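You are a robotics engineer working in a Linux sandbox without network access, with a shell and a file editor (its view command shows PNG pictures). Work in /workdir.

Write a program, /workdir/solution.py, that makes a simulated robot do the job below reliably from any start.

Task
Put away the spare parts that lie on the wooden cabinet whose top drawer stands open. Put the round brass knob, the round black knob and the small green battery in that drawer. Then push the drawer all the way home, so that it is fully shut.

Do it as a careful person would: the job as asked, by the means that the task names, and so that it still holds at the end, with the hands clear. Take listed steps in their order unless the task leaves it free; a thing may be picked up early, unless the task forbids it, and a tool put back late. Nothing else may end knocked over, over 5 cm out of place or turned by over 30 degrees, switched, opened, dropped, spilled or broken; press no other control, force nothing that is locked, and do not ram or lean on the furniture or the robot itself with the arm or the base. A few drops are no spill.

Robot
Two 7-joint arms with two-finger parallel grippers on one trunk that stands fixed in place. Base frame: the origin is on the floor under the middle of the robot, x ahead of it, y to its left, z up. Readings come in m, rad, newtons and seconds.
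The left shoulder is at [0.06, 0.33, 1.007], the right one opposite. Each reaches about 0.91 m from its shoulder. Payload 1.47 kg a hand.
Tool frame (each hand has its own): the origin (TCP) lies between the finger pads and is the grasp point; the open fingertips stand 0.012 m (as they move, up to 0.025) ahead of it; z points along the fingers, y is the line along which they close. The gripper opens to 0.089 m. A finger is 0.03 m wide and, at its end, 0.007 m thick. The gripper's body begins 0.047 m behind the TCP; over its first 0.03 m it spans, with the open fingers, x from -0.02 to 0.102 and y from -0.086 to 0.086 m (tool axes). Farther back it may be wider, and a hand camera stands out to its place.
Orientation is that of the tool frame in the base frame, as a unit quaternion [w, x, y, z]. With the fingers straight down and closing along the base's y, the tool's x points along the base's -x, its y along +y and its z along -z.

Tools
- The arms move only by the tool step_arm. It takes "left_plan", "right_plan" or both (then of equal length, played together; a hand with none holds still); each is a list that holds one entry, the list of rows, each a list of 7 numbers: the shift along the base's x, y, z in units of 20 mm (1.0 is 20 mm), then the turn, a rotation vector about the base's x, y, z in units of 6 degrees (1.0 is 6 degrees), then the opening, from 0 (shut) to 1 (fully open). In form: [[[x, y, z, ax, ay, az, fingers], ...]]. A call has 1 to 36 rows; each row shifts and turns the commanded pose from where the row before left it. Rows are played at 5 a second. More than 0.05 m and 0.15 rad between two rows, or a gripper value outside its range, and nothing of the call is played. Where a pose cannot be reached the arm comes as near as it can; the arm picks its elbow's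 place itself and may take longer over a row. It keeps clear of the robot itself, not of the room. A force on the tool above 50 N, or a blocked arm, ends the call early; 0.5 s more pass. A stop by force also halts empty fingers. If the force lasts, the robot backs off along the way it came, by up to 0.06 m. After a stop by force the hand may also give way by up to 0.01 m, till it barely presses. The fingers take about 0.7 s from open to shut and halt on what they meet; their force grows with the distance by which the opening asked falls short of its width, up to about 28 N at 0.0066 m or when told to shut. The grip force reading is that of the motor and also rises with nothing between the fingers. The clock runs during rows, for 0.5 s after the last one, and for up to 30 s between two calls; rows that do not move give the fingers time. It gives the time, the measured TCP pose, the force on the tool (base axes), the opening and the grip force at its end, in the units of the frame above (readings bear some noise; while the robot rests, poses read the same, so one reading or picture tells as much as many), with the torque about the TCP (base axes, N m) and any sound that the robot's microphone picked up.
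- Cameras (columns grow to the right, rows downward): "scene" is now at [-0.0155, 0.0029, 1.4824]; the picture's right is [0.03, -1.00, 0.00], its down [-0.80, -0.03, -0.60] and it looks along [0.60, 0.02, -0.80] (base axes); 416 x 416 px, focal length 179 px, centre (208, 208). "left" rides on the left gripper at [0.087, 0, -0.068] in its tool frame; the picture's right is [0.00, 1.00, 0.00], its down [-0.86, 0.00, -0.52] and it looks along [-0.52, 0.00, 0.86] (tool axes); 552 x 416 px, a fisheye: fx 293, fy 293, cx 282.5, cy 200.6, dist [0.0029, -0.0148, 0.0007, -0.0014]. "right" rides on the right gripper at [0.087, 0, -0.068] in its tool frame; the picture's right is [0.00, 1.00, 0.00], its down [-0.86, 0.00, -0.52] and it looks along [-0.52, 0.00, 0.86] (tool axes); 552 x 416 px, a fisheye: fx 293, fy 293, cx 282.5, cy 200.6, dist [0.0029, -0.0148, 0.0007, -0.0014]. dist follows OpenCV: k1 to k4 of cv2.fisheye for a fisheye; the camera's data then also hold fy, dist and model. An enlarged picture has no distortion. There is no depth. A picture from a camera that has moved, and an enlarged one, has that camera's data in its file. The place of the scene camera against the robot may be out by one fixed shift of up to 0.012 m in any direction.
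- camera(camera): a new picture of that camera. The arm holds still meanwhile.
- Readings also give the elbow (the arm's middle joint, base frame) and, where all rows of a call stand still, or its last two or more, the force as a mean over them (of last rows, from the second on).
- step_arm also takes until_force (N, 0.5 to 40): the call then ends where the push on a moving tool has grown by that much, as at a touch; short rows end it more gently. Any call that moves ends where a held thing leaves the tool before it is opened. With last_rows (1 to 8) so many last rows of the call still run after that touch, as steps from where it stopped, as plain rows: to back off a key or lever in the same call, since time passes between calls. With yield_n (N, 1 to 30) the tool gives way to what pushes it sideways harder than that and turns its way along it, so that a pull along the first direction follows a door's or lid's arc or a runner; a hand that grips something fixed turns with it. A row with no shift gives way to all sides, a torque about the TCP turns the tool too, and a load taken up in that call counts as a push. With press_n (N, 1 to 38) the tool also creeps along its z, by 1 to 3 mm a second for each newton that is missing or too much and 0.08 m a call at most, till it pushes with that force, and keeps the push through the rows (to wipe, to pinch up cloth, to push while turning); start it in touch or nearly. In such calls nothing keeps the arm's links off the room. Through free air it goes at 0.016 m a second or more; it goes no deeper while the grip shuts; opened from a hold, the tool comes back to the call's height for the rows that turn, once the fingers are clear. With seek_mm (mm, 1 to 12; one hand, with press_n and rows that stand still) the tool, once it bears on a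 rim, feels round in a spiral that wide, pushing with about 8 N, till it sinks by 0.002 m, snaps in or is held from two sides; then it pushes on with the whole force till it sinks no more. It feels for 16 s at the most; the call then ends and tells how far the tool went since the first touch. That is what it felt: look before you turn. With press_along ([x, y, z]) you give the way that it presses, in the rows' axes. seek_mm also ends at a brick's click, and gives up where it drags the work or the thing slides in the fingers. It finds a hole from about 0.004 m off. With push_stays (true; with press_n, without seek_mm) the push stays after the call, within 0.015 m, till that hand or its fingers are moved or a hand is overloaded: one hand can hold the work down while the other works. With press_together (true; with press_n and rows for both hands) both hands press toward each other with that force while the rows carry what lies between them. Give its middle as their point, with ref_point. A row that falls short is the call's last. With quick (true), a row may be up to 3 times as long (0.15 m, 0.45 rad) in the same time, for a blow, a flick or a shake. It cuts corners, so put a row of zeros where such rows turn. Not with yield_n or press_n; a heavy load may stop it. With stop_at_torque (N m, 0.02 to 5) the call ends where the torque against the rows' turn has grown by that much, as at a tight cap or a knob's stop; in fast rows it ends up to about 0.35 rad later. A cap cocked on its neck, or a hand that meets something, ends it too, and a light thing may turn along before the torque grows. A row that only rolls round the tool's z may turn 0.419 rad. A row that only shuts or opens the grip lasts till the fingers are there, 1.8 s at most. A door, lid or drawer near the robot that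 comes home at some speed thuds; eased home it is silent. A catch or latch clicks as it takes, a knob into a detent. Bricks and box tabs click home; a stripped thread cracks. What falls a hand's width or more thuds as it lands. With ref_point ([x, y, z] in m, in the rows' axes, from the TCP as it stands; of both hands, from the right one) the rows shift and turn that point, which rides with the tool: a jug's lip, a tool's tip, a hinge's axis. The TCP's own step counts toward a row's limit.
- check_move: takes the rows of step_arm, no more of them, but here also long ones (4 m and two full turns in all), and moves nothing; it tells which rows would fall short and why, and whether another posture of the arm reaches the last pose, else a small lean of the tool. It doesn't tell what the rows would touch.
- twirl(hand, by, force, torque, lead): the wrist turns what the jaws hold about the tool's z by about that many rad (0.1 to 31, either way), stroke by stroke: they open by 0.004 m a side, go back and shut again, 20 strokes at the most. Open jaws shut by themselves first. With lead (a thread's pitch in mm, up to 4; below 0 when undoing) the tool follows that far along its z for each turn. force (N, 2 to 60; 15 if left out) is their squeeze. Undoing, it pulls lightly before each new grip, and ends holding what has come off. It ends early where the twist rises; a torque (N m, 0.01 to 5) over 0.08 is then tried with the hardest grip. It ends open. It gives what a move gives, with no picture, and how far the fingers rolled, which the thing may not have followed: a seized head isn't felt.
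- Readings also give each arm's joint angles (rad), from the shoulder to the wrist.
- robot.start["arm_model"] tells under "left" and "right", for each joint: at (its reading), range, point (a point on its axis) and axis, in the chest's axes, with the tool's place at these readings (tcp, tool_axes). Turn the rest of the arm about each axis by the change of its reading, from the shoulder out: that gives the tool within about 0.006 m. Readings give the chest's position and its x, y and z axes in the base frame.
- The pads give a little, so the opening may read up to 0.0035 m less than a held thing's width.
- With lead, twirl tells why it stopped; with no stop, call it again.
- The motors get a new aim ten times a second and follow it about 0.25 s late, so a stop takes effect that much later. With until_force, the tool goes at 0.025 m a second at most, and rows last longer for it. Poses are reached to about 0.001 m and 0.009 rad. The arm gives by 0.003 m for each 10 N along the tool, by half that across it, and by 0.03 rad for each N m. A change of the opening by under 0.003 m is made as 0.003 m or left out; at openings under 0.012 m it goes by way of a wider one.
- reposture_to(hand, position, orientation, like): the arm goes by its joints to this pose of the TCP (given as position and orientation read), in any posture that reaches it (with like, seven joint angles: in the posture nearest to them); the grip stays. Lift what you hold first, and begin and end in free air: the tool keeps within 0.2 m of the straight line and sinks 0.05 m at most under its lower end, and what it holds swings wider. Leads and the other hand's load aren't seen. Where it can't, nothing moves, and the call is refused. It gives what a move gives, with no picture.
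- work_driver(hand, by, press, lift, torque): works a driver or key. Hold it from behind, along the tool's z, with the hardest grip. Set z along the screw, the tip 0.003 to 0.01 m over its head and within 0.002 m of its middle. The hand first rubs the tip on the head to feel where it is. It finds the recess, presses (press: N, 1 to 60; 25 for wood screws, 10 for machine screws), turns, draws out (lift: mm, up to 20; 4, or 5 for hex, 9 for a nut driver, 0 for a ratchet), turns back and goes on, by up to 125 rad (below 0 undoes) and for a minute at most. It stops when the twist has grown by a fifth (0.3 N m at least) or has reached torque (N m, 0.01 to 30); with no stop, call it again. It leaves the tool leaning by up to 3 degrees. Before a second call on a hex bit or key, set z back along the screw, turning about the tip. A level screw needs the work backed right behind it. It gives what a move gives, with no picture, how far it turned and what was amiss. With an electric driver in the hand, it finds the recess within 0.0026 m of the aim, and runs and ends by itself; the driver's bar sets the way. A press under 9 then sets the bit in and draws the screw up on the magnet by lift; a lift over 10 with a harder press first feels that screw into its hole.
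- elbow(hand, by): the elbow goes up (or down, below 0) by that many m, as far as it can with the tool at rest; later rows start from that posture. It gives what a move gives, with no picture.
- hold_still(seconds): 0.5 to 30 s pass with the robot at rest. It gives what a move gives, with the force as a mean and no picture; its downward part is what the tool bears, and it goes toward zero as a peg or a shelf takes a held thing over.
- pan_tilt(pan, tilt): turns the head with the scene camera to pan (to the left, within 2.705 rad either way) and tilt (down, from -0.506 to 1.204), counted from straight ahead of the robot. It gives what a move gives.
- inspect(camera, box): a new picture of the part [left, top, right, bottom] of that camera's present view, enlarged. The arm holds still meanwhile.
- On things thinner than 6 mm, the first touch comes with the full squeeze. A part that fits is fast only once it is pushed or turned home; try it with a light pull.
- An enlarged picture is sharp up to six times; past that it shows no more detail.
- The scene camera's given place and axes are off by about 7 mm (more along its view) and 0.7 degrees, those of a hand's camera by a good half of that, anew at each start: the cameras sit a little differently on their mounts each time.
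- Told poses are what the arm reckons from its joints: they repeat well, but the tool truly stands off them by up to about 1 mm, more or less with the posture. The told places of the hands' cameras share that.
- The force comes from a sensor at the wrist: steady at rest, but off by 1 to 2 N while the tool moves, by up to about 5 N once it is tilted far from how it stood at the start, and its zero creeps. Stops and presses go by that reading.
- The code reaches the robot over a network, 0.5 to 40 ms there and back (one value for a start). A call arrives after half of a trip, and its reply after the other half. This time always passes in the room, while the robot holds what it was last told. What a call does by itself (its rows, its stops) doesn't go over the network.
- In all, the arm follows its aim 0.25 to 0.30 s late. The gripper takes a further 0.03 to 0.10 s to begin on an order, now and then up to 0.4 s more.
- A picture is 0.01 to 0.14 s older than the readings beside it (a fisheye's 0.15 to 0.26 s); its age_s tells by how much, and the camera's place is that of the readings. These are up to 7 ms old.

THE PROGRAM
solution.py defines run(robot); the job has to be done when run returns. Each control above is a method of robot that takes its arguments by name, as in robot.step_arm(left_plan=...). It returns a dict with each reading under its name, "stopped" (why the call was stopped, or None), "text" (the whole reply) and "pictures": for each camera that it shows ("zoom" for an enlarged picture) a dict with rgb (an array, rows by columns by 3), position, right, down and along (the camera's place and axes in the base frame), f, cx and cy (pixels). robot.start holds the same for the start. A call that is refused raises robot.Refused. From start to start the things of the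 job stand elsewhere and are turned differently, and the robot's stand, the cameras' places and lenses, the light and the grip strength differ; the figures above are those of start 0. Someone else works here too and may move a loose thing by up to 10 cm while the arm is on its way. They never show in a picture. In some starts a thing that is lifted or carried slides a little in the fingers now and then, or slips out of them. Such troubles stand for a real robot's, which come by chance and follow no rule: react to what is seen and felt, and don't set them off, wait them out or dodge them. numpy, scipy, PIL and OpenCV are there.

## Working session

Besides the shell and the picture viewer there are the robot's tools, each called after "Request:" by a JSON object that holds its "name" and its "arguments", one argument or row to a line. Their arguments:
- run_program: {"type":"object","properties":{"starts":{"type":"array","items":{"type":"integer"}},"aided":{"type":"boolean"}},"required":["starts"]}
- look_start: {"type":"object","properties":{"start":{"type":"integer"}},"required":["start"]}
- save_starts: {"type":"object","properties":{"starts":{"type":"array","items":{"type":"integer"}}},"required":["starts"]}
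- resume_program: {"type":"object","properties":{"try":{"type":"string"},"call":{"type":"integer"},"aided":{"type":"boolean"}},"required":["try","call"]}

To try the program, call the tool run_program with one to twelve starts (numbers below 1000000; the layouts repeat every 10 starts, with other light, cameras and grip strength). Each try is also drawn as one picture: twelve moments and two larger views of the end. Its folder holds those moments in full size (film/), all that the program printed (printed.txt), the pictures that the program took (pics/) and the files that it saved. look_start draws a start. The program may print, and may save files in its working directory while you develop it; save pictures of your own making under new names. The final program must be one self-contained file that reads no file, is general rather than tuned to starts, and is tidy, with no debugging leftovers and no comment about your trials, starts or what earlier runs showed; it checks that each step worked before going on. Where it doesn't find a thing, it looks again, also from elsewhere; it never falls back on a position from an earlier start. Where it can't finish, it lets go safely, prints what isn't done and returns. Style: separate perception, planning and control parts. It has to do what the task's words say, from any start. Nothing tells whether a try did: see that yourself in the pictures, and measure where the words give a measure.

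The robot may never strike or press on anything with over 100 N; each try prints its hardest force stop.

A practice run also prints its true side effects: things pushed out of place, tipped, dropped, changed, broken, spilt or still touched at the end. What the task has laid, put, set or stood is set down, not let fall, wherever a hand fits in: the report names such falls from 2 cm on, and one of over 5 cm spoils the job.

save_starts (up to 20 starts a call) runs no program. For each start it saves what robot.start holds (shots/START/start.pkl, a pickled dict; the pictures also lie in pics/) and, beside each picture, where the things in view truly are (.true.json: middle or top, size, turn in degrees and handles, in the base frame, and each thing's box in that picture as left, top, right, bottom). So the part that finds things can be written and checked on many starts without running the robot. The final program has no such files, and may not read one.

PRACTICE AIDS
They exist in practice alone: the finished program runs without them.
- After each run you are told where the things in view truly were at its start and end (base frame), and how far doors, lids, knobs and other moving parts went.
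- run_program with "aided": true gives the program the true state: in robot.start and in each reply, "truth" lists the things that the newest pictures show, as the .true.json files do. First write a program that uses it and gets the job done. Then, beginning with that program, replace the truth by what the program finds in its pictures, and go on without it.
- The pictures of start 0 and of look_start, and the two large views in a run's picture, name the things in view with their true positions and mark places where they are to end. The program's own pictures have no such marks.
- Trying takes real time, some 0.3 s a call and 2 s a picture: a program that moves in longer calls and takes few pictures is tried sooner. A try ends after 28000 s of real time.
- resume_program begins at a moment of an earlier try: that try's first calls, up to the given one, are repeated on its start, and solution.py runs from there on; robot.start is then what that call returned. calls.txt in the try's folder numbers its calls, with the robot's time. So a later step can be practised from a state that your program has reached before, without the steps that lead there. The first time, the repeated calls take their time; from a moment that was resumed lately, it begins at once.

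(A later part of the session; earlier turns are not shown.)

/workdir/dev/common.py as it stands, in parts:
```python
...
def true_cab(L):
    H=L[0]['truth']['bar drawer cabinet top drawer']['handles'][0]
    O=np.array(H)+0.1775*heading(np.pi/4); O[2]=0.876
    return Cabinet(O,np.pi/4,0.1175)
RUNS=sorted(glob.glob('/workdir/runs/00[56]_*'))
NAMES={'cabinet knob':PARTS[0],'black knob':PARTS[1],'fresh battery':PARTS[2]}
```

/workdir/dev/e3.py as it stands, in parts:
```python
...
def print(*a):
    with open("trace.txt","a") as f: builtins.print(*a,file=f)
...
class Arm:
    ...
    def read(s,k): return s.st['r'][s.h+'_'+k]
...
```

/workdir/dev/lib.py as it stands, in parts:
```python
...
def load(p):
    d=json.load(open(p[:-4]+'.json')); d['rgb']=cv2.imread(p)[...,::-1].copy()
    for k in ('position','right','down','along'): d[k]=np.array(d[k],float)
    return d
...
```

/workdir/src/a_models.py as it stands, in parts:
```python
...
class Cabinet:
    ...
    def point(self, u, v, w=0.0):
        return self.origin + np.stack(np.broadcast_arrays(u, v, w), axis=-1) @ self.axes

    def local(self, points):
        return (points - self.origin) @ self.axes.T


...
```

```bash
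cd /workdir && cut -c1-230 runs/007_start0/trace.txt | sed -n 1,260p
```

```text
> locate_cabinet (0.0000, 0.8000)
   3.5 repos l n0 g P([0.3294, 0.5503, 1.1202] y39 t-0) w 0.0888 F [-0.1, 0.1, 0.0] q [-0.7, -0.4, -0.0, 2.0, 0.0, 1.6, -0.0]  
   7.0 repos r n0 g P([0.3296, -0.5499, 1.12] y-39 t0) w 0.0888 F [0.3, -0.2, 0.0] q [-0.7, -0.4, -0.0, 2.0, 0.0, 1.5, -0.0]  
   picture 0 scene cabin[0.612, 0.118, 0.892] fresh[0.374, 0.177, 0.884] black[0.662, 0.052, 0.892]
  = spot_cabinet -> C([0.4934, -0.0141, 0.876] yaw45.0 gap0.1100 h0.0600)
   16.3 step_ r n24 g P([0.6039, 0.1007, 0.9828] y38 t30) w 0.0888 F [-0.3, -0.1, 0.4] q [0.1, 0.5, 0.7, 1.6, -0.6, 0.6, 0.4]  
   picture 1 right cabin[0.612, 0.118, 0.892] fresh[0.374, 0.177, 0.884] black[0.662, 0.052, 0.892]
  = mount_shift_from_fingertips -> None
   19.2 step_ r n6 g P([0.4597, 0.1593, 0.984] y51 t30) w 0.0888 F [-0.3, -0.3, -0.3] q [0.0, 0.3, 0.9, 1.9, -0.5, 0.5, 0.3]  
   picture 2 right cabin[0.612, 0.118, 0.892] fresh[0.374, 0.177, 0.884] black[0.662, 0.052, 0.892]
  = mount_shift_from_fingertips -> [-0.0019, -0.0031, 0.0076]
   22.3 step_ r n7 g P([0.478, -0.0297, 1.0241] y45 t30) w 0.0888 F [-0.1, 0.3, -0.3] q [-0.3, -0.3, 0.8, 2.3, 0.6, 0.6, -0.6]  
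   picture 3 right cabin[0.612, 0.118, 0.892] fresh[0.374, 0.177, 0.884] black[0.662, 0.052, 0.892]
  = mount_shift_from_fingertips -> None
   25.0 step_ r n6 g P([0.3654, -0.1415, 1.0233] y45 t30) w 0.0888 F [-0.1, -0.1, 0.1] q [-0.1, -0.9, 0.5, 2.7, 0.7, 0.9, -0.8]  
   picture 4 right cabin[0.612, 0.118, 0.892] fresh[0.374, 0.177, 0.884] black[0.662, 0.052, 0.892]
  = mount_shift_from_fingertips -> None
  = measure_gap -> 0.1222
  = measure_cabinet -> C([0.4962, -0.0227, 0.876] yaw45.3 gap0.1222 h0.0540)
   28.5 step_ r n8 g P([0.5182, -0.002, 0.9562] y36 t-0) w 0.0 F [0.1, 0.0, 0.0] q [-0.2, 0.5, 1.0, 1.6, -0.5, 1.2, 0.3]  
   33.0 step_ r n36 g3.0 P([0.5174, -0.0026, 0.9005] y36 t0) w 0.0 F [-0.4, 0.0, 0.5] q [-0.2, 0.6, 1.0, 1.7, -0.5, 1.1, 0.3] stopped in row 20 (right hand): the force on the tool changed by as much as 
   33.9 step_ r n2 g P([0.5176, -0.0006, 0.9558] y36 t-0) w 0.0 F [-0.3, -0.5, -0.1] q [-0.2, 0.5, 1.0, 1.6, -0.4, 1.2, 0.3]  
  = feel_height -> 0.8762
  = measure_gap -> 0.1223
  = measure_cabinet -> C([0.4962, -0.0227, 0.8762] yaw45.3 gap0.1223 h0.0540)
> widen_drawer 0.0000
  = extra_pull -> 0.0238
   36.6 step_ r n11 g P([0.3722, -0.1483, 0.9223] y-45 t-0) w 0.03 F [-0.4, -0.2, -0.2] q [-0.4, -0.5, 0.9, 2.5, 0.4, 1.0, 1.0]  
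   40.4 step_ r n16 g4.0 P([0.3719, -0.1475, 0.8594] y-45 t-0) w 0.03 F [0.0, -0.6, -0.1] q [-0.5, -0.3, 1.0, 2.6, 0.4, 0.8, 1.0]  
   41.5 step_ r n1 g P([0.3728, -0.1477, 0.8597] y-44 t-0) w 0.0096 F [2.3, 0.0, 0.2] q [-0.5, -0.3, 1.0, 2.6, 0.4, 0.8, 1.0]  
   43.5 step_ r n7 g36.0 P([0.3557, -0.165, 0.8596] y-44 t-0) w 0.0096 F [1.9, 2.0, 1.2] q [-0.4, -0.4, 0.9, 2.6, 0.5, 0.8, 0.9]  
   44.4 step_ r n1 g P([0.355, -0.1657, 0.8589] y-45 t-0) w 0.0303 F [-0.4, -0.1, 0.0] q [-0.4, -0.4, 0.9, 2.6, 0.5, 0.8, 0.9]  
   48.9 step_ r n20 g6.0 P([0.3543, -0.1654, 0.9569] y-45 t0) w 0.0303 F [-0.4, -0.3, -0.1] q [-0.3, -0.6, 0.7, 2.5, 0.4, 1.2, 0.9]  
   52.0 step_ r n13 g P([0.3537, -0.1672, 1.0233] y46 t30) w 0.0888 F [-0.8, 0.4, -0.5] q [0.3, -0.9, 0.1, 2.8, 0.4, 0.8, -0.6]  
   picture 5 right cabin[0.612, 0.118, 0.892] fresh[0.374, 0.177, 0.884] black[0.662, 0.052, 0.892]
  = mount_shift_from_fingertips -> None
  = measure_gap -> 0.1494
> survey
   54.6 step_ r n5 g P([0.4272, -0.1252, 1.0673] y29 t-1) w 0.0888 F [0.0, 0.2, -0.2] q [0.1, -0.2, 0.4, 2.0, 0.1, 1.4, -0.1]  
   57.0 repos r n0 g P([0.331, -0.5491, 1.1201] y-39 t0) w 0.0888 F [-0.2, -0.2, -0.3] q [-0.7, -0.4, 0.0, 2.0, 0.0, 1.6, 0.0]  
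   picture 6 scene cabin[0.612, 0.118, 0.892] fresh[0.374, 0.177, 0.884] black[0.662, 0.052, 0.892]
   picture 7 scene cabin[0.612, 0.118, 0.892] fresh[0.374, 0.177, 0.884] black[0.662, 0.052, 0.892]
  = find brass knob -> S(st0 [0.6111, 0.1293, 0.876] yaw0 q0.86)
  = find black knob -> S(st2 [0.6695, 0.0644, 0.876] yaw4 q0.85)
  = find green battery -> S(st0 [0.3766, 0.1884, 0.876] yaw120 q0.91)
> look_for green battery [0.3766, 0.1884, 0.876]
   61.4 step_ l n18 g P([0.5981, 0.1335, 0.9829] y-20 t30) w 0.0888 F [0.2, 0.0, 0.4] q [-0.2, 0.0, 0.6, 2.2, -0.0, 0.4, 0.0]  
   picture 8 left cabin[0.612, 0.118, 0.892] fresh[0.374, 0.177, 0.884] black[0.662, 0.052, 0.892]
  = mount_shift_from_fingertips -> None
   64.3 step_ l n6 g P([0.4484, 0.1962, 0.9838] y-19 t30) w 0.0888 F [0.3, -0.3, 0.1] q [-0.1, -0.6, 0.4, 2.7, 0.4, 0.5, -0.3]  
   picture 9 left cabin[0.612, 0.118, 0.892] fresh[0.374, 0.177, 0.884] black[0.662, 0.052, 0.892]
  = mount_shift_from_fingertips -> [-0.0017, -0.0022, -0.0034]
   66.6 step_ l n4 g P([0.3381, 0.2061, 0.9832] y-24 t30) w 0.0888 F [-0.1, -0.4, 0.4] q [0.1, -1.1, 0.3, 3.0, 0.5, 0.8, -0.3]  
   picture 10 left cabin[0.612, 0.118, 0.892] fresh[0.374, 0.177, 0.884] black[0.662, 0.052, 0.892]
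  = mount_shift_from_fingertips -> None
  = find green battery -> S(st0 [0.3734, 0.1789, 0.8762] yaw120 q0.95)
> pick_up green battery S(st0 [0.3734, 0.1789, 0.8762] yaw120 q0.95) arr(598, 3)
> hover_over green battery S(st0 [0.3734, 0.1789, 0.8762] yaw120 q0.95) arr(598, 3)
   check every row is in reach
  = choose_grasp green battery S(st0 [0.3734, 0.1789, 0.8762] yaw120 q0.95) -> G(left P([0.3734, 0.1789, 0.9041] y-60 t0) w0.026 o0.054)
   69.7 step_ l n7 g P([0.3732, 0.1784, 0.9541] y-60 t0) w 0.054 F [0.0, 0.0, -0.4] q [0.1, -0.4, 0.3, 2.5, 0.1, 1.1, -0.7]  
   picture 11 left cabin[0.612, 0.118, 0.892] fresh[0.374, 0.177, 0.884] black[0.662, 0.052, 0.892]
  = mount_shift_from_fingertips -> None
  = find green battery -> S(st0 [0.3742, 0.1775, 0.8762] yaw118 q0.89)
   74.0 step_ l n13 g4.0 P([0.3744, 0.177, 0.9035] y-62 t-1) w 0.054 F [0.1, 0.0, 0.0] q [0.1, -0.3, 0.3, 2.6, 0.1, 0.9, -0.7]  
   picture 12 left cabin[0.612, 0.118, 0.892] fresh[0.374, 0.177, 0.884] black[0.662, 0.052, 0.892]
  = mount_shift_from_fingertips -> None
  = still_shows green battery S(st0 [0.3742, 0.1775, 0.8762] yaw118 q0.89) -> True
   76.2 step_ l n1 g P([0.3744, 0.1771, 0.9038] y-62 t-1) w 0.0259 F [0.4, 0.3, -0.2] q [0.1, -0.3, 0.3, 2.6, 0.1, 0.9, -0.7]  
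> stow green battery
   77.4 step_ l n3 g P([0.3741, 0.1773, 0.9435] y-62 t-0) w 0.0259 F [0.0, -0.1, -0.5] q [0.1, -0.4, 0.3, 2.5, 0.1, 1.0, -0.7]  
   79.1 step_ l n6 g P([0.4074, 0.1284, 0.9438] y-20 t0) w 0.0259 F [0.4, -0.2, -0.5] q [0.0, -0.2, 0.5, 2.3, 0.1, 1.0, 0.1]  
   80.9 step_ l n6 g P([0.3222, 0.0437, 0.9436] y-20 t-0) w 0.0259 F [-0.2, 0.0, -0.6] q [0.1, -0.3, 0.7, 2.4, 0.2, 1.0, 0.3]  
   82.2 step_ l n4 g P([0.3237, 0.0433, 0.8764] y-20 t-0) w 0.0259 F [-0.1, 0.2, -0.4] q [0.1, -0.2, 0.7, 2.5, 0.2, 0.8, 0.4]  
   87.7 step_ l n36 g4.0 P([0.3242, 0.0443, 0.7843] y-19 t0) w 0.0259 F [1.1, 1.4, 0.0] q [0.1, 0.1, 0.7, 2.5, -0.2, 0.5, 0.6] stopped in row 25 (left hand): the force on the tool changed by as much as  
   88.8 step_ l n1 g P([0.3237, 0.044, 0.7844] y-19 t0) w 0.0422 F [0.1, 0.0, 0.1] q [0.1, 0.1, 0.7, 2.5, -0.2, 0.5, 0.6]  
   91.0 step_ l n8 g4.0 P([0.3234, 0.0438, 0.8196] y-19 t0) w 0.0422 F [-0.1, -0.2, 0.0] q [0.1, -0.0, 0.8, 2.5, 0.0, 0.6, 0.5]  
   97.1 step_ l n28 g6.0 P([0.3235, 0.0442, 0.9571] y-19 t0) w 0.0389 F [-0.2, 0.2, 0.0] q [0.1, -0.3, 0.6, 2.3, 0.2, 1.1, 0.3]  
> take_stock
   98.8 step_ l n6 g P([0.4153, -0.0461, 1.0147] y-47 t30) w 0.0888 F [-0.4, 0.2, 0.1] q [0.2, -0.2, 0.6, 2.3, 0.2, 0.5, -0.2]  
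   picture 13 left cabin[0.612, 0.118, 0.892] fresh[0.321, 0.042, 0.74] black[0.662, 0.052, 0.892]
  = mount_shift_from_fingertips -> None
  = find green battery -> S(st0 [0.324, 0.0424, 0.7322] yaw163 q0.92)
> look_for black knob [0.6695, 0.0644, 0.876]
   102.3 step_ l n9 g P([0.6313, 0.0805, 0.9834] y-24 t30) w 0.0888 F [0.3, -0.6, 0.2] q [0.0, 0.2, 0.4, 2.0, -0.2, 0.5, 0.1]  
   picture 14 left cabin[0.612, 0.118, 0.892] fresh[0.321, 0.042, 0.74] black[0.662, 0.052, 0.892]
  = mount_shift_from_fingertips -> [-0.0019, -0.002, -0.0036]
  = find black knob -> S(st1 [0.6611, 0.052, 0.8762] yaw0 q0.89)
> pick_up black knob S(st1 [0.6611, 0.052, 0.8762] yaw0 q0.89) arr(261, 3)
> hover_over black knob S(st1 [0.6611, 0.052, 0.8762] yaw0 q0.89) arr(261, 3)
   check every row is in reach
  = choose_grasp black knob S(st1 [0.6611, 0.052, 0.8762] yaw0 q0.89) -> G(left P([0.6611, 0.052, 0.9172] y-20 t0) w0.014 o0.054)
   105.0 step_ l n5 g P([0.6614, 0.0525, 0.9688] y-20 t-0) w 0.0536 F [-0.6, 0.0, 0.6] q [0.3, 0.8, 0.3, 1.0, -0.2, 1.4, 0.2]  
   picture 15 left cabin[0.612, 0.118, 0.892] fresh[0.321, 0.042, 0.74] black[0.662, 0.052, 0.892]
  = mount_shift_from_fingertips -> [-0.0025, -0.0021, -0.0028]
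  = find black knob -> S(st2 [0.6583, 0.0547, 0.8762] yaw26 q0.89)
   check every row is in reach
  = choose_grasp black knob S(st2 [0.6583, 0.0547, 0.8762] yaw26 q0.89) -> G(left P([0.6583, 0.0547, 0.9038] y26 t0) w0.032 o0.060)
   108.1 step_ l n7 g P([0.6592, 0.0545, 0.9543] y26 t-0) w 0.0596 F [0.2, -0.1, -0.2] q [0.3, 0.7, 0.2, 1.0, -0.1, 1.4, 0.9]  
   picture 16 left cabin[0.612, 0.118, 0.892] fresh[0.321, 0.042, 0.74] black[0.662, 0.052, 0.892]
  = mount_shift_from_fingertips -> None
  = find black knob -> S(st0 [0.6609, 0.0518, 0.8762] yaw0 q0.85)
   check every row is in reach
  = choose_grasp black knob S(st0 [0.6609, 0.0518, 0.8762] yaw0 q0.85) -> G(left P([0.6609, 0.0518, 0.9038] y-20 t0) w0.032 o0.060)
   111.4 step_ l n7 g P([0.6606, 0.0517, 0.9533] y-20 t1) w 0.0596 F [0.0, 0.2, -0.2] q [0.2, 0.7, 0.4, 1.1, -0.3, 1.4, 0.2]  
   picture 17 left cabin[0.612, 0.118, 0.892] fresh[0.321, 0.042, 0.74] black[0.662, 0.052, 0.892]
  = mount_shift_from_fingertips -> [-0.0025, -0.0025, -0.0028]
  = find black knob -> S(st0 [0.6613, 0.0526, 0.8762] yaw0 q0.88)
   115.7 step_ l n13 g4.0 P([0.6615, 0.0535, 0.9038] y-20 t0) w 0.0596 F [-0.3, -0.1, -0.1] q [0.2, 0.8, 0.4, 1.2, -0.3, 1.3, 0.2]  
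   picture 18 left cabin[0.612, 0.118, 0.892] fresh[0.321, 0.042, 0.74] black[0.662, 0.052, 0.892]
  = mount_shift_from_fingertips -> [-0.0021, -0.0023, -0.0035]
  = still_shows black knob S(st0 [0.6613, 0.0526, 0.8762] yaw0 q0.88) -> True
   117.9 step_ l n1 g P([0.6615, 0.0532, 0.9042] y-20 t0) w 0.0311 F [-0.1, -0.2, 0.0] q [0.2, 0.8, 0.4, 1.2, -0.3, 1.3, 0.2]  
> stow black knob
   119.1 step_ l n3 g P([0.6624, 0.0528, 0.9441] y-20 t0) w 0.0311 F [0.1, 0.1, -0.5] q [0.2, 0.8, 0.4, 1.0, -0.2, 1.4, 0.2]  
   121.1 step_ l n7 g P([0.5711, -0.0336, 0.944] y-20 t0) w 0.0311 F [0.1, 0.1, -0.5] q [0.3, 0.6, 0.4, 1.3, -0.2, 1.3, 0.4]  
   122.8 step_ l n6 g P([0.4884, -0.119, 0.9435] y-19 t-0) w 0.0311 F [0.0, 0.0, -0.4] q [0.5, 0.6, 0.4, 1.4, -0.2, 1.3, 0.6]  
   124.3 step_ l n4 g P([0.4872, -0.1204, 0.8768] y-20 t-0) w 0.0311 F [0.0, 0.1, -0.6] q [0.5, 0.6, 0.4, 1.5, -0.3, 1.1, 0.6]  
   131.1 step_ l n36 g4.0 P([0.4874, -0.12, 0.7603] y-20 t-0) w 0.0311 F [0.1, 0.1, -0.2] q [0.5, 0.8, 0.4, 1.5, -0.4, 0.9, 0.7] stopped in row 32 (left hand): the force on the tool changed by as much as  
   132.1 step_ l n1 g P([0.4877, -0.1193, 0.7594] y-20 t-0) w 0.0414 F [1.6, 1.9, -1.3] q [0.5, 0.8, 0.4, 1.5, -0.4, 0.9, 0.7]  
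   134.2 step_ l n8 g4.0 P([0.4874, -0.1196, 0.7951] y-20 t-0) w 0.0422 F [-0.3, 0.1, -0.5] q [0.5, 0.7, 0.4, 1.5, -0.3, 0.9, 0.7]  
   141.3 step_ l n33 g6.0 P([0.4868, -0.1205, 0.9572] y-20 t0) w 0.0392 F [-0.3, -0.3, -0.4] q [0.5, 0.6, 0.4, 1.3, -0.2, 1.3, 0.6]  
> take_stock
   143.1 step_ l n6 g P([0.4156, -0.0446, 1.013] y-47 t30) w 0.0884 F [0.1, 0.4, -0.5] q [0.4, -0.2, 0.4, 2.3, 0.2, 0.5, -0.1]  
   picture 19 left cabin[0.612, 0.118, 0.892] fresh[0.321, 0.042, 0.74] black[0.488, -0.121, 0.748]
  = mount_shift_from_fingertips -> None
  = find black knob -> S(st2 [0.4846, -0.1195, 0.7322] yaw126 q0.69)
  = find green battery -> S(st0 [0.323, 0.0424, 0.7322] yaw161 q0.89)
> look_for brass knob [0.6111, 0.1293, 0.876]
   146.6 step_ l n9 g P([0.5724, 0.1442, 0.9841] y-20 t30) w 0.0884 F [0.2, 0.0, 0.2] q [0.1, -0.1, 0.2, 2.3, 0.0, 0.4, -0.0]  
   picture 20 left cabin[0.612, 0.118, 0.892] fresh[0.321, 0.042, 0.74] black[0.488, -0.121, 0.748]
  = mount_shift_from_fingertips -> None
  = find brass knob -> S(st0 [0.6097, 0.1185, 0.8762] yaw0 q0.96)
> pick_up brass knob S(st0 [0.6097, 0.1185, 0.8762] yaw0 q0.96) arr(180, 3)
> hover_over brass knob S(st0 [0.6097, 0.1185, 0.8762] yaw0 q0.96) arr(180, 3)
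   check every row is in reach
  = choose_grasp brass knob S(st0 [0.6097, 0.1185, 0.8762] yaw0 q0.96) -> G(left P([0.6097, 0.1185, 0.9038] y-20 t0) w0.032 o0.060)
   149.5 step_ l n5 g P([0.609, 0.1176, 0.9534] y-20 t0) w 0.0603 F [0.2, -0.1, 0.0] q [0.2, 0.4, 0.3, 1.5, -0.1, 1.2, 0.1]  
   picture 21 left cabin[0.612, 0.118, 0.892] fresh[0.321, 0.042, 0.74] black[0.488, -0.121, 0.748]
  = mount_shift_from_fingertips -> [-0.0027, -0.0025, -0.0027]
  = find brass knob -> S(st0 [0.6105, 0.1182, 0.8762] yaw0 q0.94)
   153.8 step_ l n13 g4.0 P([0.6103, 0.1178, 0.9035] y-20 t-0) w 0.0603 F [-0.1, -0.1, 0.0] q [0.2, 0.5, 0.2, 1.6, -0.1, 1.1, 0.1]  
   picture 22 left cabin[0.612, 0.118, 0.892] fresh[0.321, 0.042, 0.74] black[0.488, -0.121, 0.748]
  = mount_shift_from_fingertips -> [-0.0024, -0.0021, -0.0033]
  = still_shows brass knob S(st0 [0.6105, 0.1182, 0.8762] yaw0 q0.94) -> True
   156.0 step_ l n1 g P([0.6104, 0.118, 0.9038] y-21 t-0) w 0.0311 F [0.2, 0.1, 0.3] q [0.2, 0.5, 0.3, 1.6, -0.1, 1.1, 0.1]  
> stow brass knob
   157.2 step_ l n3 g P([0.6103, 0.1184, 0.943] y-21 t-0) w 0.0311 F [-0.1, -0.4, -1.1] q [0.2, 0.4, 0.3, 1.5, -0.1, 1.2, 0.1]  
   159.1 step_ l n7 g P([0.5107, 0.0276, 0.9443] y-19 t-0) w 0.0311 F [0.3, 0.5, -0.7] q [0.3, 0.3, 0.3, 1.8, -0.1, 1.1, 0.3]  
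   161.0 step_ l n7 g P([0.4256, -0.0597, 0.9439] y-20 t-0) w 0.0311 F [0.2, -0.1, -0.5] q [0.4, 0.3, 0.4, 1.8, -0.1, 1.1, 0.6]  
   162.4 step_ l n4 g P([0.4264, -0.058, 0.8761] y-20 t-0) w 0.0311 F [-0.1, -0.3, -0.6] q [0.5, 0.3, 0.4, 1.9, -0.2, 0.9, 0.6]  
   169.2 step_ l n36 g4.0 P([0.4265, -0.0582, 0.7602] y-19 t0) w 0.0311 F [-0.1, 0.2, -0.3] q [0.5, 0.6, 0.3, 2.0, -0.3, 0.7, 0.7] stopped in row 31 (left hand): the force on the tool changed by as much as  
   170.1 step_ l n1 g P([0.4265, -0.0582, 0.7602] y-19 t0) w 0.0422 F [0.3, 0.0, -0.3] q [0.5, 0.6, 0.3, 2.0, -0.3, 0.7, 0.7]  
   172.2 step_ l n8 g4.0 P([0.426, -0.0577, 0.7952] y-19 t0) w 0.0422 F [0.2, 0.1, -0.2] q [0.5, 0.5, 0.4, 2.0, -0.3, 0.7, 0.7]  
   179.4 step_ l n33 g6.0 P([0.4258, -0.0579, 0.9574] y-19 t1) w 0.0392 F [0.0, 0.0, -0.2] q [0.4, 0.2, 0.4, 1.8, -0.1, 1.1, 0.6]  
> take_stock
   181.1 step_ l n6 g P([0.4147, -0.0457, 1.013] y-47 t30) w 0.0888 F [-0.2, -0.7, 0.0] q [0.4, -0.2, 0.4, 2.3, 0.1, 0.5, -0.1]  
   picture 23 left cabin[0.428, -0.059, 0.748] fresh[0.321, 0.041, 0.74] black[0.488, -0.121, 0.748]
  = mount_shift_from_fingertips -> None
  = find brass knob -> S(st0 [0.4287, -0.0571, 0.7322] yaw0 q0.91)
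  = find black knob -> S(st2 [0.4847, -0.1216, 0.7322] yaw242 q0.66)
  = find green battery -> S(st0 [0.323, 0.0421, 0.7322] yaw163 q0.89)
> survey
   183.7 step_ l n4 g P([0.3486, 0.0249, 1.0667] y-46 t0) w 0.0888 F [0.3, -0.1, -0.3] q [0.4, -0.2, 0.4, 2.0, 0.1, 1.4, -0.1]  
   186.4 repos l n0 g P([0.3311, 0.5506, 1.12] y39 t-0) w 0.0888 F [0.1, -0.1, 0.0] q [-0.7, -0.4, 0.0, 2.0, 0.0, 1.6, -0.0]  
   picture 24 scene cabin[0.428, -0.059, 0.748] fresh[0.321, 0.041, 0.74] black[0.488, -0.121, 0.748]
   picture 25 scene cabin[0.428, -0.059, 0.748] fresh[0.321, 0.041, 0.74] black[0.488, -0.121, 0.748]
  = find brass knob -> None
  = find black knob -> None
  = find green battery -> None
> shut_drawer 20.0000
   189.8 step_ r n14 g P([0.3518, -0.168, 1.0233] y45 t30) w 0.0888 F [-0.4, -0.5, 0.0] q [0.2, -0.9, 0.2, 2.8, 0.5, 0.9, -0.7]  
   picture 26 right cabin[0.428, -0.059, 0.748] fresh[0.321, 0.041, 0.74] black[0.488, -0.121, 0.748]
  = mount_shift_from_fingertips -> None
  = measure_gap -> 0.1565
   194.8 step_ r n13 g P([0.3219, -0.1992, 0.9559] y-45 t0) w 0.0 F [-0.4, -0.7, 0.2] q [-0.4, -0.9, 0.7, 2.6, 0.6, 1.3, 0.7]  
   199.3 step_ r n20 g4.0 P([0.3236, -0.1971, 0.8555] y-45 t0) w 0.0 F [-0.1, -0.6, 0.3] q [-0.5, -0.7, 1.0, 2.8, 0.7, 1.0, 0.7]  
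   207.4 step_ r n36 g20.0 P([0.4457, -0.0722, 0.855] y-45 t-0) w 0.0 F [-1.5, -1.2, 0.2] q [-1.3, -0.5, 1.9, 2.2, 0.6, 0.9, 1.0] stopped in row 36 (right hand): the force on the tool changed by as much as click
   208.3 step_ r n2 g P([0.4248, -0.0929, 0.8553] y-45 t0) w 0.0 F [-0.4, -0.6, 0.2] q [-1.1, -0.4, 1.7, 2.3, 0.5, 0.8, 1.0]  
   209.7 step_ r n4 g P([0.4246, -0.0934, 0.9568] y-45 t0) w 0.0 F [-0.1, -0.4, -0.2] q [-0.8, -0.4, 1.3, 2.2, 0.4, 1.1, 1.0]  
   212.9 step_ r n13 g P([0.4657, -0.0546, 0.9833] y45 t30) w 0.0888 F [-0.8, 0.1, 0.1] q [-0.1, -0.3, 0.7, 2.4, 0.6, 0.5, -0.7]  
   picture 27 right cabin[0.552, 0.066, 0.745] fresh[0.436, 0.157, 0.74] black[0.611, 0.002, 0.745]
  = mount_shift_from_fingertips -> None
  = measure_slit -> 0.0020
   215.6 step_ r n5 g P([0.4077, -0.0937, 1.0669] y34 t0) w 0.0888 F [-0.4, -0.6, -0.6] q [-0.3, -0.3, 0.8, 2.0, 0.2, 1.4, -0.2]  
   217.2 repos r n0 g P([0.329, -0.5513, 1.1203] y-39 t0) w 0.0888 F [-0.8, -0.5, -0.2] q [-0.7, -0.4, 0.0, 2.0, 0.0, 1.5, -0.0]  
```

```bash
cd /workdir && for r in 003_start0 005_start0 006_start6; do echo == $r; grep -n -i -E "pull|gap|widen" runs/$r/printed.txt | cut -c1-220 | head -12; done; cat dev/common.py
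```

```text
== 003_start0
== 005_start0
5:pull 0.03257094689285534
9:pull right 22.8 [ 0.351 -0.169  0.855] err [ 0. -0.  0.]  F [2.2, 1.7, 0.0] w 0.0096 q [-0.3 -0.4  0.8  2.7  0.4  0.8  1. ] ez 1.291 
== 006_start6
import sys,pickle,glob,json,time
exec(open('/workdir/src/a_models.py').read()+open('/workdir/src/b_perception.py').read())
np.set_printoptions(suppress=True,linewidth=200)
def hand_of(e):
    h=e['cam']
    if h=='scene': return None
    r=e['read']; q=r[h+'_orientation']
    return HandState(np.array(r[h+'_position']),Rotation.from_quat([*q[1:],q[0]]).as_matrix(),r[h+'_width'])
def view_of(e,shift=None):
    return View(e['pic'],hand_of(e),shift if e['cam']!='scene' else None)
def true_cab(L):
    H=L[0]['truth']['bar drawer cabinet top drawer']['handles'][0]
    O=np.array(H)+0.1775*heading(np.pi/4); O[2]=0.876
    return Cabinet(O,np.pi/4,0.1175)
RUNS=sorted(glob.glob('/workdir/runs/00[56]_*'))
NAMES={'cabinet knob':PARTS[0],'black knob':PARTS[1],'fresh battery':PARTS[2]}
```

```bash
cd /workdir && cut -c1-200 runs/007_start3/trace.txt | grep -v -E "picture|mount_shift|check every" | sed -n 1,200p | cut -c1-170
```

```text
> locate_cabinet (0.0000, 0.8000)
   3.4 repos l n0 g P([0.3301, 0.55, 1.1201] y39 t-0) w 0.0888 F [0.4, 0.1, -0.1] q [-0.7, -0.4, -0.0, 2.0, 0.0, 1.6, -0.0]  
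   6.9 repos r n0 g P([0.3298, -0.5501, 1.1197] y-39 t0) w 0.0888 F [-0.1, 0.0, -0.1] q [-0.7, -0.4, -0.0, 2.0, -0.0, 1.5, 0.0]  
  = spot_cabinet -> C([0.6091, 0.0208, 0.876] yaw48.0 gap0.1100 h0.0600)
   16.9 step_ r n27 g P([0.7001, 0.1385, 0.9791] y36 t35) w 0.0888 F [-0.1, 0.2, -0.4] q [0.2, 0.9, 0.7, 1.1, -0.7, 0.7, 0.3]  
   19.8 step_ r n6 g P([0.5948, 0.0052, 1.0235] y48 t30) w 0.0888 F [-0.1, 0.3, 0.4] q [-0.5, 0.4, 1.2, 1.8, -0.4, 0.6, -0.1]  
   22.6 step_ r n6 g P([0.4881, -0.1136, 1.0235] y48 t30) w 0.0888 F [0.1, 0.4, 0.0] q [-1.7, 0.6, 2.2, 2.4, -0.4, 0.6, -0.1]  
  = measure_gap -> 0.1223
  = measure_cabinet -> C([0.6051, 0.0134, 0.876] yaw45.0 gap0.1223 h0.0540)
   26.3 step_ r n10 g P([0.4857, 0.1754, 0.956] y50 t-0) w 0.0 F [0.3, -0.2, 0.0] q [-1.8, -0.9, 2.3, 1.0, 0.6, 1.5, -0.3]  
   30.7 step_ r n36 g3.0 P([0.4851, 0.1756, 0.9001] y50 t0) w 0.0 F [0.1, 0.2, 0.6] q [-1.8, -0.9, 2.3, 1.1, 0.6, 1.3, -0.3] stopped in row 20 (right hand): the force on 
   31.6 step_ r n2 g P([0.4851, 0.1757, 0.9561] y50 t-0) w 0.0 F [-0.1, -0.2, -0.7] q [-1.8, -0.9, 2.3, 1.0, 0.6, 1.5, -0.3]  
  = feel_height -> 0.8758
  = measure_gap -> 0.1223
  = measure_cabinet -> C([0.6054, 0.013, 0.8758] yaw45.0 gap0.1223 h0.0540)
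> widen_drawer 0.0000
  = extra_pull -> 0.0577
   34.8 step_ r n13 g P([0.4803, -0.1109, 0.9211] y-45 t-0) w 0.03 F [-0.1, 0.1, -0.1] q [-1.3, -0.6, 1.6, 2.1, 0.7, 1.2, 0.8]  
   38.6 step_ r n16 g4.0 P([0.481, -0.1108, 0.8589] y-45 t-0) w 0.03 F [0.2, -0.2, -0.1] q [-1.4, -0.6, 1.8, 2.1, 0.8, 1.0, 0.7]  
   39.5 step_ r n1 g P([0.481, -0.1107, 0.8587] y-45 t-0) w 0.0096 F [0.4, -0.1, -0.1] q [-1.4, -0.6, 1.8, 2.1, 0.8, 1.0, 0.7]  
   43.0 step_ r n15 g36.0 P([0.4403, -0.1514, 0.8588] y-45 t0) w 0.0096 F [1.2, 2.9, 0.1] q [-1.2, -0.6, 1.5, 2.3, 0.7, 1.0, 0.7]  
   44.0 step_ r n1 g P([0.4403, -0.1534, 0.8588] y-46 t0) w 0.0303 F [-0.1, 0.0, -0.2] q [-1.2, -0.6, 1.5, 2.3, 0.7, 1.0, 0.7]  
   48.5 step_ r n20 g6.0 P([0.44, -0.153, 0.957] y-46 t0) w 0.0303 F [0.2, 0.0, -0.2] q [-1.0, -0.6, 1.2, 2.2, 0.6, 1.2, 0.7]  
   51.7 step_ r n13 g P([0.4382, -0.1545, 1.0234] y45 t30) w 0.0888 F [0.4, -0.6, -0.5] q [-0.2, -0.6, 0.5, 2.5, 0.8, 0.8, -1.0]  
  = measure_gap -> 0.1803
> survey
   54.3 step_ r n5 g P([0.4405, -0.1527, 1.0665] y25 t-0) w 0.0888 F [-0.2, -0.1, -0.4] q [-0.5, -0.3, 0.8, 2.0, 0.2, 1.4, -0.2]  
   56.2 repos r n0 g P([0.3292, -0.5505, 1.1203] y-39 t-0) w 0.0888 F [0.4, -0.2, -0.1] q [-0.7, -0.4, 0.0, 2.0, 0.0, 1.6, -0.0]  
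  = find brass knob -> S(st0 [0.8355, 0.1811, 0.876] yaw0 q0.82)
  = find black knob -> S(st0 [0.6172, 0.0927, 0.876] yaw0 q0.85)
  = find green battery -> S(st0 [0.7064, 0.4123, 0.876] yaw111 q0.90)
> look_for black knob [0.6172, 0.0927, 0.876]
   61.5 step_ l n19 g P([0.7064, 0.1651, 0.9829] y-14 t30) w 0.0888 F [-0.2, 0.0, -0.2] q [-0.2, 0.4, 0.5, 1.8, -0.3, 0.5, 0.2]  
   65.0 step_ l n6 g P([0.5584, 0.2255, 0.9839] y-12 t30) w 0.0888 F [-0.1, 0.2, 0.1] q [-0.3, -0.2, 0.5, 2.4, 0.2, 0.4, -0.2]  
   68.6 step_ l n9 g P([0.7409, 0.3982, 0.983] y6 t30) w 0.0888 F [-0.1, 0.2, 0.0] q [-0.4, 0.4, 0.4, 1.7, -0.3, 0.5, 0.2]  
   72.5 step_ l n12 g P([0.5793, 0.1092, 0.983] y-23 t30) w 0.0888 F [0.1, 0.4, -0.1] q [-0.2, 0.0, 0.6, 2.2, -0.0, 0.4, 0.0]  
  = find black knob -> S(st0 [0.5972, 0.0804, 0.8758] yaw0 q0.90)
> pick_up black knob S(st0 [0.5972, 0.0804, 0.8758] yaw0 q0.90) arr(1285, 3)
> hover_over black knob S(st0 [0.5972, 0.0804, 0.8758] yaw0 q0.90) arr(1285, 3)
  = choose_grasp black knob S(st0 [0.5972, 0.0804, 0.8758] yaw0 q0.90) -> G(left P([0.5972, 0.0804, 0.9034] y-20 t0) w0.032 o0.060)
   75.3 step_ l n5 g P([0.5971, 0.0802, 0.9534] y-20 t-0) w 0.06 F [-0.1, -0.1, -0.3] q [-0.1, 0.5, 0.6, 1.5, -0.3, 1.2, 0.3]  
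  = find black knob -> S(st0 [0.5958, 0.0807, 0.8758] yaw0 q0.88)
   79.6 step_ l n13 g4.0 P([0.5957, 0.0805, 0.9042] y-20 t-0) w 0.06 F [0.1, 0.0, 0.0] q [-0.1, 0.5, 0.6, 1.6, -0.3, 1.1, 0.3]  
  = still_shows black knob S(st0 [0.5958, 0.0807, 0.8758] yaw0 q0.88) -> True
   81.9 step_ l n1 g P([0.5957, 0.0804, 0.9047] y-20 t-0) w 0.0315 F [-0.2, 0.4, 0.4] q [-0.1, 0.5, 0.6, 1.6, -0.3, 1.1, 0.3]  
> stow black knob
   83.0 step_ l n3 g P([0.596, 0.0806, 0.9445] y-20 t-0) w 0.0315 F [-0.1, 0.4, -0.6] q [-0.1, 0.5, 0.6, 1.5, -0.3, 1.2, 0.3]  
   83.8 step_ l n1 g P([0.5986, 0.0829, 0.9444] y-20 t-0) w 0.0315 F [-0.2, 0.2, -0.3] q [-0.1, 0.5, 0.6, 1.5, -0.3, 1.2, 0.3]  
   85.7 step_ l n7 g P([0.5036, -0.0124, 0.9447] y-20 t0) w 0.0315 F [-0.2, 0.3, -0.3] q [0.1, 0.4, 0.7, 1.7, -0.3, 1.2, 0.5]  
   87.0 step_ l n4 g P([0.5036, -0.0122, 0.8756] y-20 t0) w 0.0315 F [0.0, 0.1, -0.4] q [0.1, 0.5, 0.7, 1.8, -0.4, 1.0, 0.5]  
   93.8 step_ l n36 g4.0 P([0.5041, -0.0129, 0.7606] y-20 t0) w 0.0315 F [-0.1, 0.8, 0.3] q [0.2, 0.7, 0.5, 1.8, -0.5, 0.8, 0.6] stopped in row 31 (left hand): the force 
   94.7 step_ l n1 g P([0.504, -0.0129, 0.7606] y-20 t0) w 0.042 F [0.0, 0.4, 0.0] q [0.2, 0.7, 0.5, 1.8, -0.5, 0.8, 0.6]  
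   96.9 step_ l n8 g4.0 P([0.5038, -0.0122, 0.7958] y-20 t0) w 0.042 F [0.2, 0.2, 0.0] q [0.1, 0.6, 0.6, 1.8, -0.4, 0.8, 0.6]  
   104.0 step_ l n33 g6.0 P([0.5036, -0.0123, 0.9549] y-20 t0) w 0.0393 F [0.0, 0.4, -0.1] q [0.1, 0.4, 0.7, 1.7, -0.3, 1.2, 0.5]  
> take_stock
   105.6 step_ l n5 g P([0.5092, -0.025, 1.0128] y-38 t29) w 0.0888 F [0.0, 0.3, 0.0] q [-0.1, -0.0, 0.7, 2.1, 0.0, 0.5, 0.0]  
  = find black knob -> S(st1 [0.504, -0.0101, 0.7318] yaw0 q0.75)
> look_for brass knob [0.8355, 0.1811, 0.876]
   109.7 step_ l n12 g P([0.7947, 0.1877, 0.9848] y-11 t31) w 0.0888 F [-0.1, 0.2, 0.7] q [-0.1, 0.6, 0.4, 1.3, -0.4, 0.7, 0.2]  
  = find brass knob -> S(st0 [0.8103, 0.1637, 0.8758] yaw0 q0.96)
> pick_up brass knob S(st0 [0.8103, 0.1637, 0.8758] yaw0 q0.96) arr(304, 3)
> hover_over brass knob S(st0 [0.8103, 0.1637, 0.8758] yaw0 q0.96) arr(304, 3)
  = choose_grasp brass knob S(st0 [0.8103, 0.1637, 0.8758] yaw0 q0.96) -> G(left P([0.8075, 0.1647, 0.907] y-20 t20) w0.032 o0.060)
   112.7 step_ l n2 g P([0.7906, 0.172, 0.9577] y-20 t20) w 0.06 F [0.1, 0.5, -0.1] q [-0.1, 0.8, 0.4, 1.0, -0.3, 1.0, -0.0]  
  = find brass knob -> S(st0 [0.809, 0.1643, 0.8758] yaw0 q0.97)
   117.4 step_ l n14 g4.0 P([0.8057, 0.1643, 0.9067] y-20 t20) w 0.06 F [0.2, 0.3, 0.0] q [-0.0, 0.9, 0.4, 1.0, -0.3, 0.9, 0.0]  
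  = still_shows brass knob S(st0 [0.809, 0.1643, 0.8758] yaw0 q0.97) -> True
   120.1 step_ l n1 g P([0.8057, 0.1643, 0.9069] y-20 t20) w 0.0315 F [0.1, 0.4, 0.2] q [-0.0, 0.9, 0.4, 1.0, -0.3, 0.9, 0.0]  
> stow brass knob
   121.3 step_ l n3 g P([0.8054, 0.1637, 0.9465] y-20 t20) w 0.0315 F [-0.1, 0.5, -0.9] q [0.0, 0.9, 0.4, 0.9, -0.3, 1.0, -0.0]  
   124.2 step_ l n11 g P([0.6602, 0.0226, 0.9546] y-20 t0) w 0.0315 F [0.2, 0.3, -0.4] q [0.3, 0.8, 0.4, 0.9, -0.3, 1.5, 0.2]  
   126.9 step_ l n7 g P([0.5653, -0.0746, 0.9544] y-20 t0) w 0.0315 F [0.3, 0.2, -0.4] q [0.4, 0.7, 0.5, 1.2, -0.3, 1.4, 0.5]  
   128.4 step_ l n4 g P([0.5647, -0.0736, 0.8749] y-20 t-0) w 0.0315 F [0.2, 0.5, -0.2] q [0.4, 0.7, 0.5, 1.3, -0.3, 1.2, 0.5]  
   135.0 step_ l n36 g4.0 P([0.5644, -0.0749, 0.7651] y-20 t-0) w 0.0315 F [0.2, 0.4, 0.3] q [0.4, 0.9, 0.4, 1.4, -0.4, 1.0, 0.5] stopped in row 30 (left hand): the force
   135.9 step_ l n1 g P([0.5644, -0.0749, 0.7651] y-20 t-0) w 0.042 F [0.1, 0.3, 0.0] q [0.4, 0.9, 0.4, 1.4, -0.4, 1.0, 0.5]  
   138.1 step_ l n8 g4.0 P([0.5644, -0.0745, 0.8005] y-20 t-0) w 0.042 F [0.1, 0.3, -0.1] q [0.4, 0.8, 0.4, 1.4, -0.4, 1.0, 0.5]  
   145.0 step_ l n32 g6.0 P([0.5643, -0.074, 0.9577] y-20 t-0) w 0.0393 F [0.2, 0.4, 0.0] q [0.4, 0.7, 0.4, 1.1, -0.3, 1.4, 0.5]  
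> take_stock
   146.6 step_ l n5 g P([0.5094, -0.0246, 1.012] y-38 t30) w 0.0885 F [0.1, 0.3, -0.2] q [0.1, -0.0, 0.6, 2.1, 0.0, 0.5, -0.0]  
  = find brass knob -> S(st0 [0.5592, -0.0722, 0.7318] yaw0 q0.90)
  = find black knob -> S(st2 [0.5049, -0.012, 0.7318] yaw221 q0.66)
> look_for green battery [0.7064, 0.4123, 0.876]
   151.5 step_ l n16 g P([0.665, 0.4067, 0.9831] y7 t30) w 0.0885 F [0.1, 0.5, 0.4] q [-0.3, 0.1, 0.1, 2.0, -0.0, 0.4, 0.0]  
  = find green battery -> S(st0 [0.6885, 0.3903, 0.8758] yaw111 q0.94)
> pick_up green battery S(st0 [0.6885, 0.3903, 0.8758] yaw111 q0.94) arr(582, 3)
> hover_over green battery S(st0 [0.6885, 0.3903, 0.8758] yaw111 q0.94) arr(582, 3)
  = choose_grasp green battery S(st0 [0.6885, 0.3903, 0.8758] yaw111 q0.94) -> G(left P([0.6885, 0.3903, 0.9037] y-69 t0) w0.026 o0.054)
   155.7 step_ l n12 g P([0.689, 0.3902, 0.9543] y-69 t0) w 0.0543 F [0.1, 0.3, 0.3] q [-0.3, 0.6, 0.3, 1.3, -0.2, 1.3, -1.2]  
  = find green battery -> S(st0 [0.6882, 0.3912, 0.8758] yaw111 q0.93)
   160.0 step_ l n13 g4.0 P([0.6886, 0.391, 0.9025] y-69 t0) w 0.0543 F [0.1, 0.4, 0.1] q [-0.3, 0.6, 0.3, 1.4, -0.2, 1.2, -1.2]  
  = still_shows green battery S(st0 [0.6882, 0.3912, 0.8758] yaw111 q0.93) -> True
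   162.3 step_ l n1 g P([0.6887, 0.3908, 0.9029] y-69 t0) w 0.0261 F [0.1, 0.1, 0.1] q [-0.3, 0.6, 0.3, 1.4, -0.2, 1.2, -1.2]  
> stow green battery
   163.4 step_ l n3 g P([0.6887, 0.3913, 0.9426] y-69 t0) w 0.0261 F [0.1, 0.3, -0.7] q [-0.3, 0.6, 0.3, 1.3, -0.2, 1.3, -1.2]  
   167.1 step_ l n15 g P([0.5172, 0.1645, 0.9424] y-21 t-0) w 0.0261 F [0.0, 0.4, -0.5] q [-0.1, 0.1, 0.4, 2.0, -0.0, 1.0, 0.0]  
   169.1 step_ l n7 g P([0.4215, 0.0699, 0.9436] y-20 t-0) w 0.0261 F [0.4, 0.4, -0.6] q [0.1, -0.1, 0.5, 2.2, 0.0, 1.0, 0.2]  
   170.4 step_ l n4 g P([0.4222, 0.0689, 0.8759] y-20 t0) w 0.0261 F [0.1, 0.3, -0.6] q [0.1, 0.1, 0.5, 2.3, -0.0, 0.8, 0.3]  
   177.2 step_ l n36 g4.0 P([0.4218, 0.0689, 0.7589] y-20 t-0) w 0.0261 F [0.1, 0.6, 0.8] q [0.2, 0.3, 0.4, 2.3, -0.3, 0.5, 0.5] stopped in row 31 (left hand): the force 
   178.1 step_ l n1 g P([0.4218, 0.0689, 0.7588] y-20 t-0) w 0.042 F [0.1, 0.6, 0.0] q [0.2, 0.3, 0.4, 2.3, -0.3, 0.5, 0.5]  
   180.3 step_ l n8 g4.0 P([0.4218, 0.0691, 0.7941] y-20 t-0) w 0.042 F [0.1, 0.5, -0.1] q [0.1, 0.2, 0.5, 2.3, -0.2, 0.6, 0.4]  
   187.4 step_ l n33 g6.0 P([0.4223, 0.0692, 0.956] y-20 t-0) w 0.0387 F [0.5, 0.2, 0.3] q [0.1, -0.1, 0.5, 2.1, 0.0, 1.1, 0.2]  
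> take_stock
   189.0 step_ l n5 g P([0.5091, -0.0252, 1.0136] y-38 t30) w 0.0888 F [0.1, 0.6, 0.1] q [0.1, -0.0, 0.5, 2.1, 0.0, 0.5, -0.0]  
  = find brass knob -> S(st0 [0.5596, -0.0721, 0.7318] yaw0 q0.90)
  = find black knob -> S(st2 [0.5051, -0.0123, 0.7318] yaw227 q0.67)
  = find green battery -> S(st0 [0.4249, 0.0679, 0.7318] yaw159 q0.92)
> survey
   192.0 step_ l n6 g P([0.389, 0.0687, 1.0668] y-38 t0) w 0.0888 F [0.0, 0.4, -0.3] q [0.1, -0.2, 0.5, 2.0, 0.1, 1.4, -0.1]  
   193.8 repos l n0 g P([0.329, 0.5501, 1.1207] y39 t-0) w 0.0888 F [0.5, 0.1, 0.2] q [-0.7, -0.4, -0.0, 2.0, -0.0, 1.6, -0.0]  
  = find brass knob -> None
  = find black knob -> None
  = find green battery -> None
> shut_drawer 20.0000
   197.4 step_ r n15 g P([0.4377, -0.153, 1.0232] y45 t30) w 0.0888 F [0.3, 0.3, -0.4] q [0.1, -0.6, 0.2, 2.5, 0.5, 0.7, -0.8]  
  = measure_gap -> 0.1801
   201.8 step_ r n13 g P([0.4159, -0.1776, 0.9566] y-45 t-0) w 0.0 F [-0.3, 0.1, -0.4] q [-0.5, -0.4, 0.8, 2.3, 0.3, 1.1, 0.9]  
   206.5 step_ r n21 g4.0 P([0.4161, -0.1773, 0.8554] y-45 t-0) w 0.0 F [0.0, -0.1, -0.1] q [-0.6, -0.2, 1.0, 2.5, 0.2, 0.8, 1.0]  
   215.5 step_ r n36 g20.0 P([0.5545, -0.04, 0.8559] y-45 t0) w 0.0 F [-2.4, -2.7, 1.0] q [-0.1, 0.6, 0.8, 1.7, -0.5, 1.0, 1.6] stopped in row 35 (right hand): the force 
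   216.3 step_ r n1 g P([0.5327, -0.0594, 0.8551] y-45 t1) w 0.0 F [0.1, 0.0, -0.1] q [-0.2, 0.5, 0.8, 1.9, -0.5, 0.9, 1.6]  
   217.6 step_ r n4 g P([0.5327, -0.0605, 0.9561] y-45 t1) w 0.0 F [0.3, 0.0, -0.6] q [-0.3, 0.4, 0.9, 1.7, -0.4, 1.2, 1.5]  
   220.9 step_ r n13 g P([0.5745, -0.0188, 0.9831] y45 t30) w 0.0888 F [0.1, -0.3, 0.0] q [-0.7, 0.5, 1.3, 2.0, -0.6, 0.6, 0.1]  
  = measure_slit -> 0.0020
   224.1 step_ r n7 g P([0.4197, -0.1119, 1.0675] y31 t0) w 0.0888 F [0.0, 0.1, -0.3] q [-1.3, 0.5, 2.1, 2.0, -0.4, 1.4, 0.3]  
   227.2 repos r n0 g P([0.3297, -0.5501, 1.1202] y-39 t-0) w 0.0888 F [-0.2, 0.1, -0.2] q [-0.7, -0.4, 0.0, 2.0, 0.0, 1.6, -0.0]  
```

```bash
cd /workdir && cat > dev/t_room.py <<'E'
exec(open('/workdir/dev/common.py').read())
for r in sorted(RUNS,key=lambda s:s[-1]):
    L=pickle.load(open(r+'/log.pkl','rb'))
    c=true_cab(L)
    corner=c.point(-0.303,-0.02)
    print(r[-10:],c.origin.round(3),'max gap',round((corner[0]-0.16)/0.7071,3), 'corner y',(c.point(-0.303,-0.17)[1]).round(3), {n:c.local(np.array(t['centre']))[:2].round(2).tolist() for n,t in L[0]['truth'].items() if n in NAMES})
E
python3 dev/t_room.py; ls runs/007_start0/film runs/007_start0/pics | head -60
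```

```text
005_start0 [ 0.5   -0.02   0.876] max gap 0.157 corner y 0.074 {'cabinet knob': [-0.02, 0.18], 'fresh battery': [-0.23, 0.05], 'black knob': [0.06, 0.17]}
006_start1 [0.535 0.015 0.876] max gap 0.207 corner y 0.109 {'cabinet knob': [0.17, 0.1], 'fresh battery': [-0.15, 0.35], 'black knob': [0.02, 0.03]}
006_start2 [0.535 0.015 0.876] max gap 0.207 corner y 0.109 {'cabinet knob': [0.1, 0.06], 'fresh battery': [-0.11, 0.12], 'black knob': [-0.17, 0.19]}
005_start3 [0.606 0.015 0.876] max gap 0.307 corner y 0.109 {'cabinet knob': [0.04, 0.25], 'fresh battery': [-0.21, 0.32], 'black knob': [-0.05, 0.04]}
006_start4 [0.535 0.015 0.876] max gap 0.207 corner y 0.109 {'cabinet knob': [0.08, 0.06], 'fresh battery': [-0.01, 0.14], 'black knob': [-0.02, 0.08]}
006_start5 [0.535 0.015 0.876] max gap 0.207 corner y 0.109 {'cabinet knob': [0.26, 0.06], 'fresh battery': [-0.0, 0.16], 'black knob': [0.11, 0.06]}
006_start6 [ 0.5   -0.02   0.876] max gap 0.157 corner y 0.074 {'cabinet knob': [0.04, 0.03], 'fresh battery': [-0.05, 0.25], 'black knob': [0.02, 0.22]}
006_start7 [0.535 0.015 0.876] max gap 0.207 corner y 0.109 {'cabinet knob': [0.11, 0.1], 'fresh battery': [-0.21, 0.46], 'black knob': [-0.06, 0.32]}
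006_start8 [0.571 0.05  0.876] max gap 0.258 corner y 0.144 {'cabinet knob': [0.11, 0.21], 'fresh battery': [-0.24, 0.11], 'black knob': [-0.02, 0.22]}
006_start9 [ 0.535 -0.056  0.876] max gap 0.207 corner y 0.038 {'cabinet knob': [0.12, 0.05], 'fresh battery': [-0.05, 0.16], 'black knob': [-0.0, 0.09]}
runs/007_start0/film:
00_0s.png
01_16s.png
02_28s.png
03_49s.png
04_62s.png
05_79s.png
06_97s.png
07_116s.png
08_141s.png
09_169s.png
10_186s.png
11_217s.png

runs/007_start0/pics:
000_left.json
000_left.png
000_right.json
000_right.png
000_scene.json
000_scene.png
006_scene.json
006_scene.png
010_right.json
010_right.png
013_right.json
013_right.png
017_right.json
017_right.png
020_right.json
020_right.png
036_right.json
036_right.png
040_scene.json
040_scene.png
041_zoom.json
041_zoom.png
045_left.json
045_left.png
048_left.json
048_left.png
052_left.json
052_left.png
056_left.json
056_left.png
060_left.json
060_left.png
075_left.json
075_left.png
079_left.json
079_left.png
083_left.json
083_left.png
088_left.json
088_left.png
092_left.json
092_left.png
096_left.json
096_left.png
111_left.json
```

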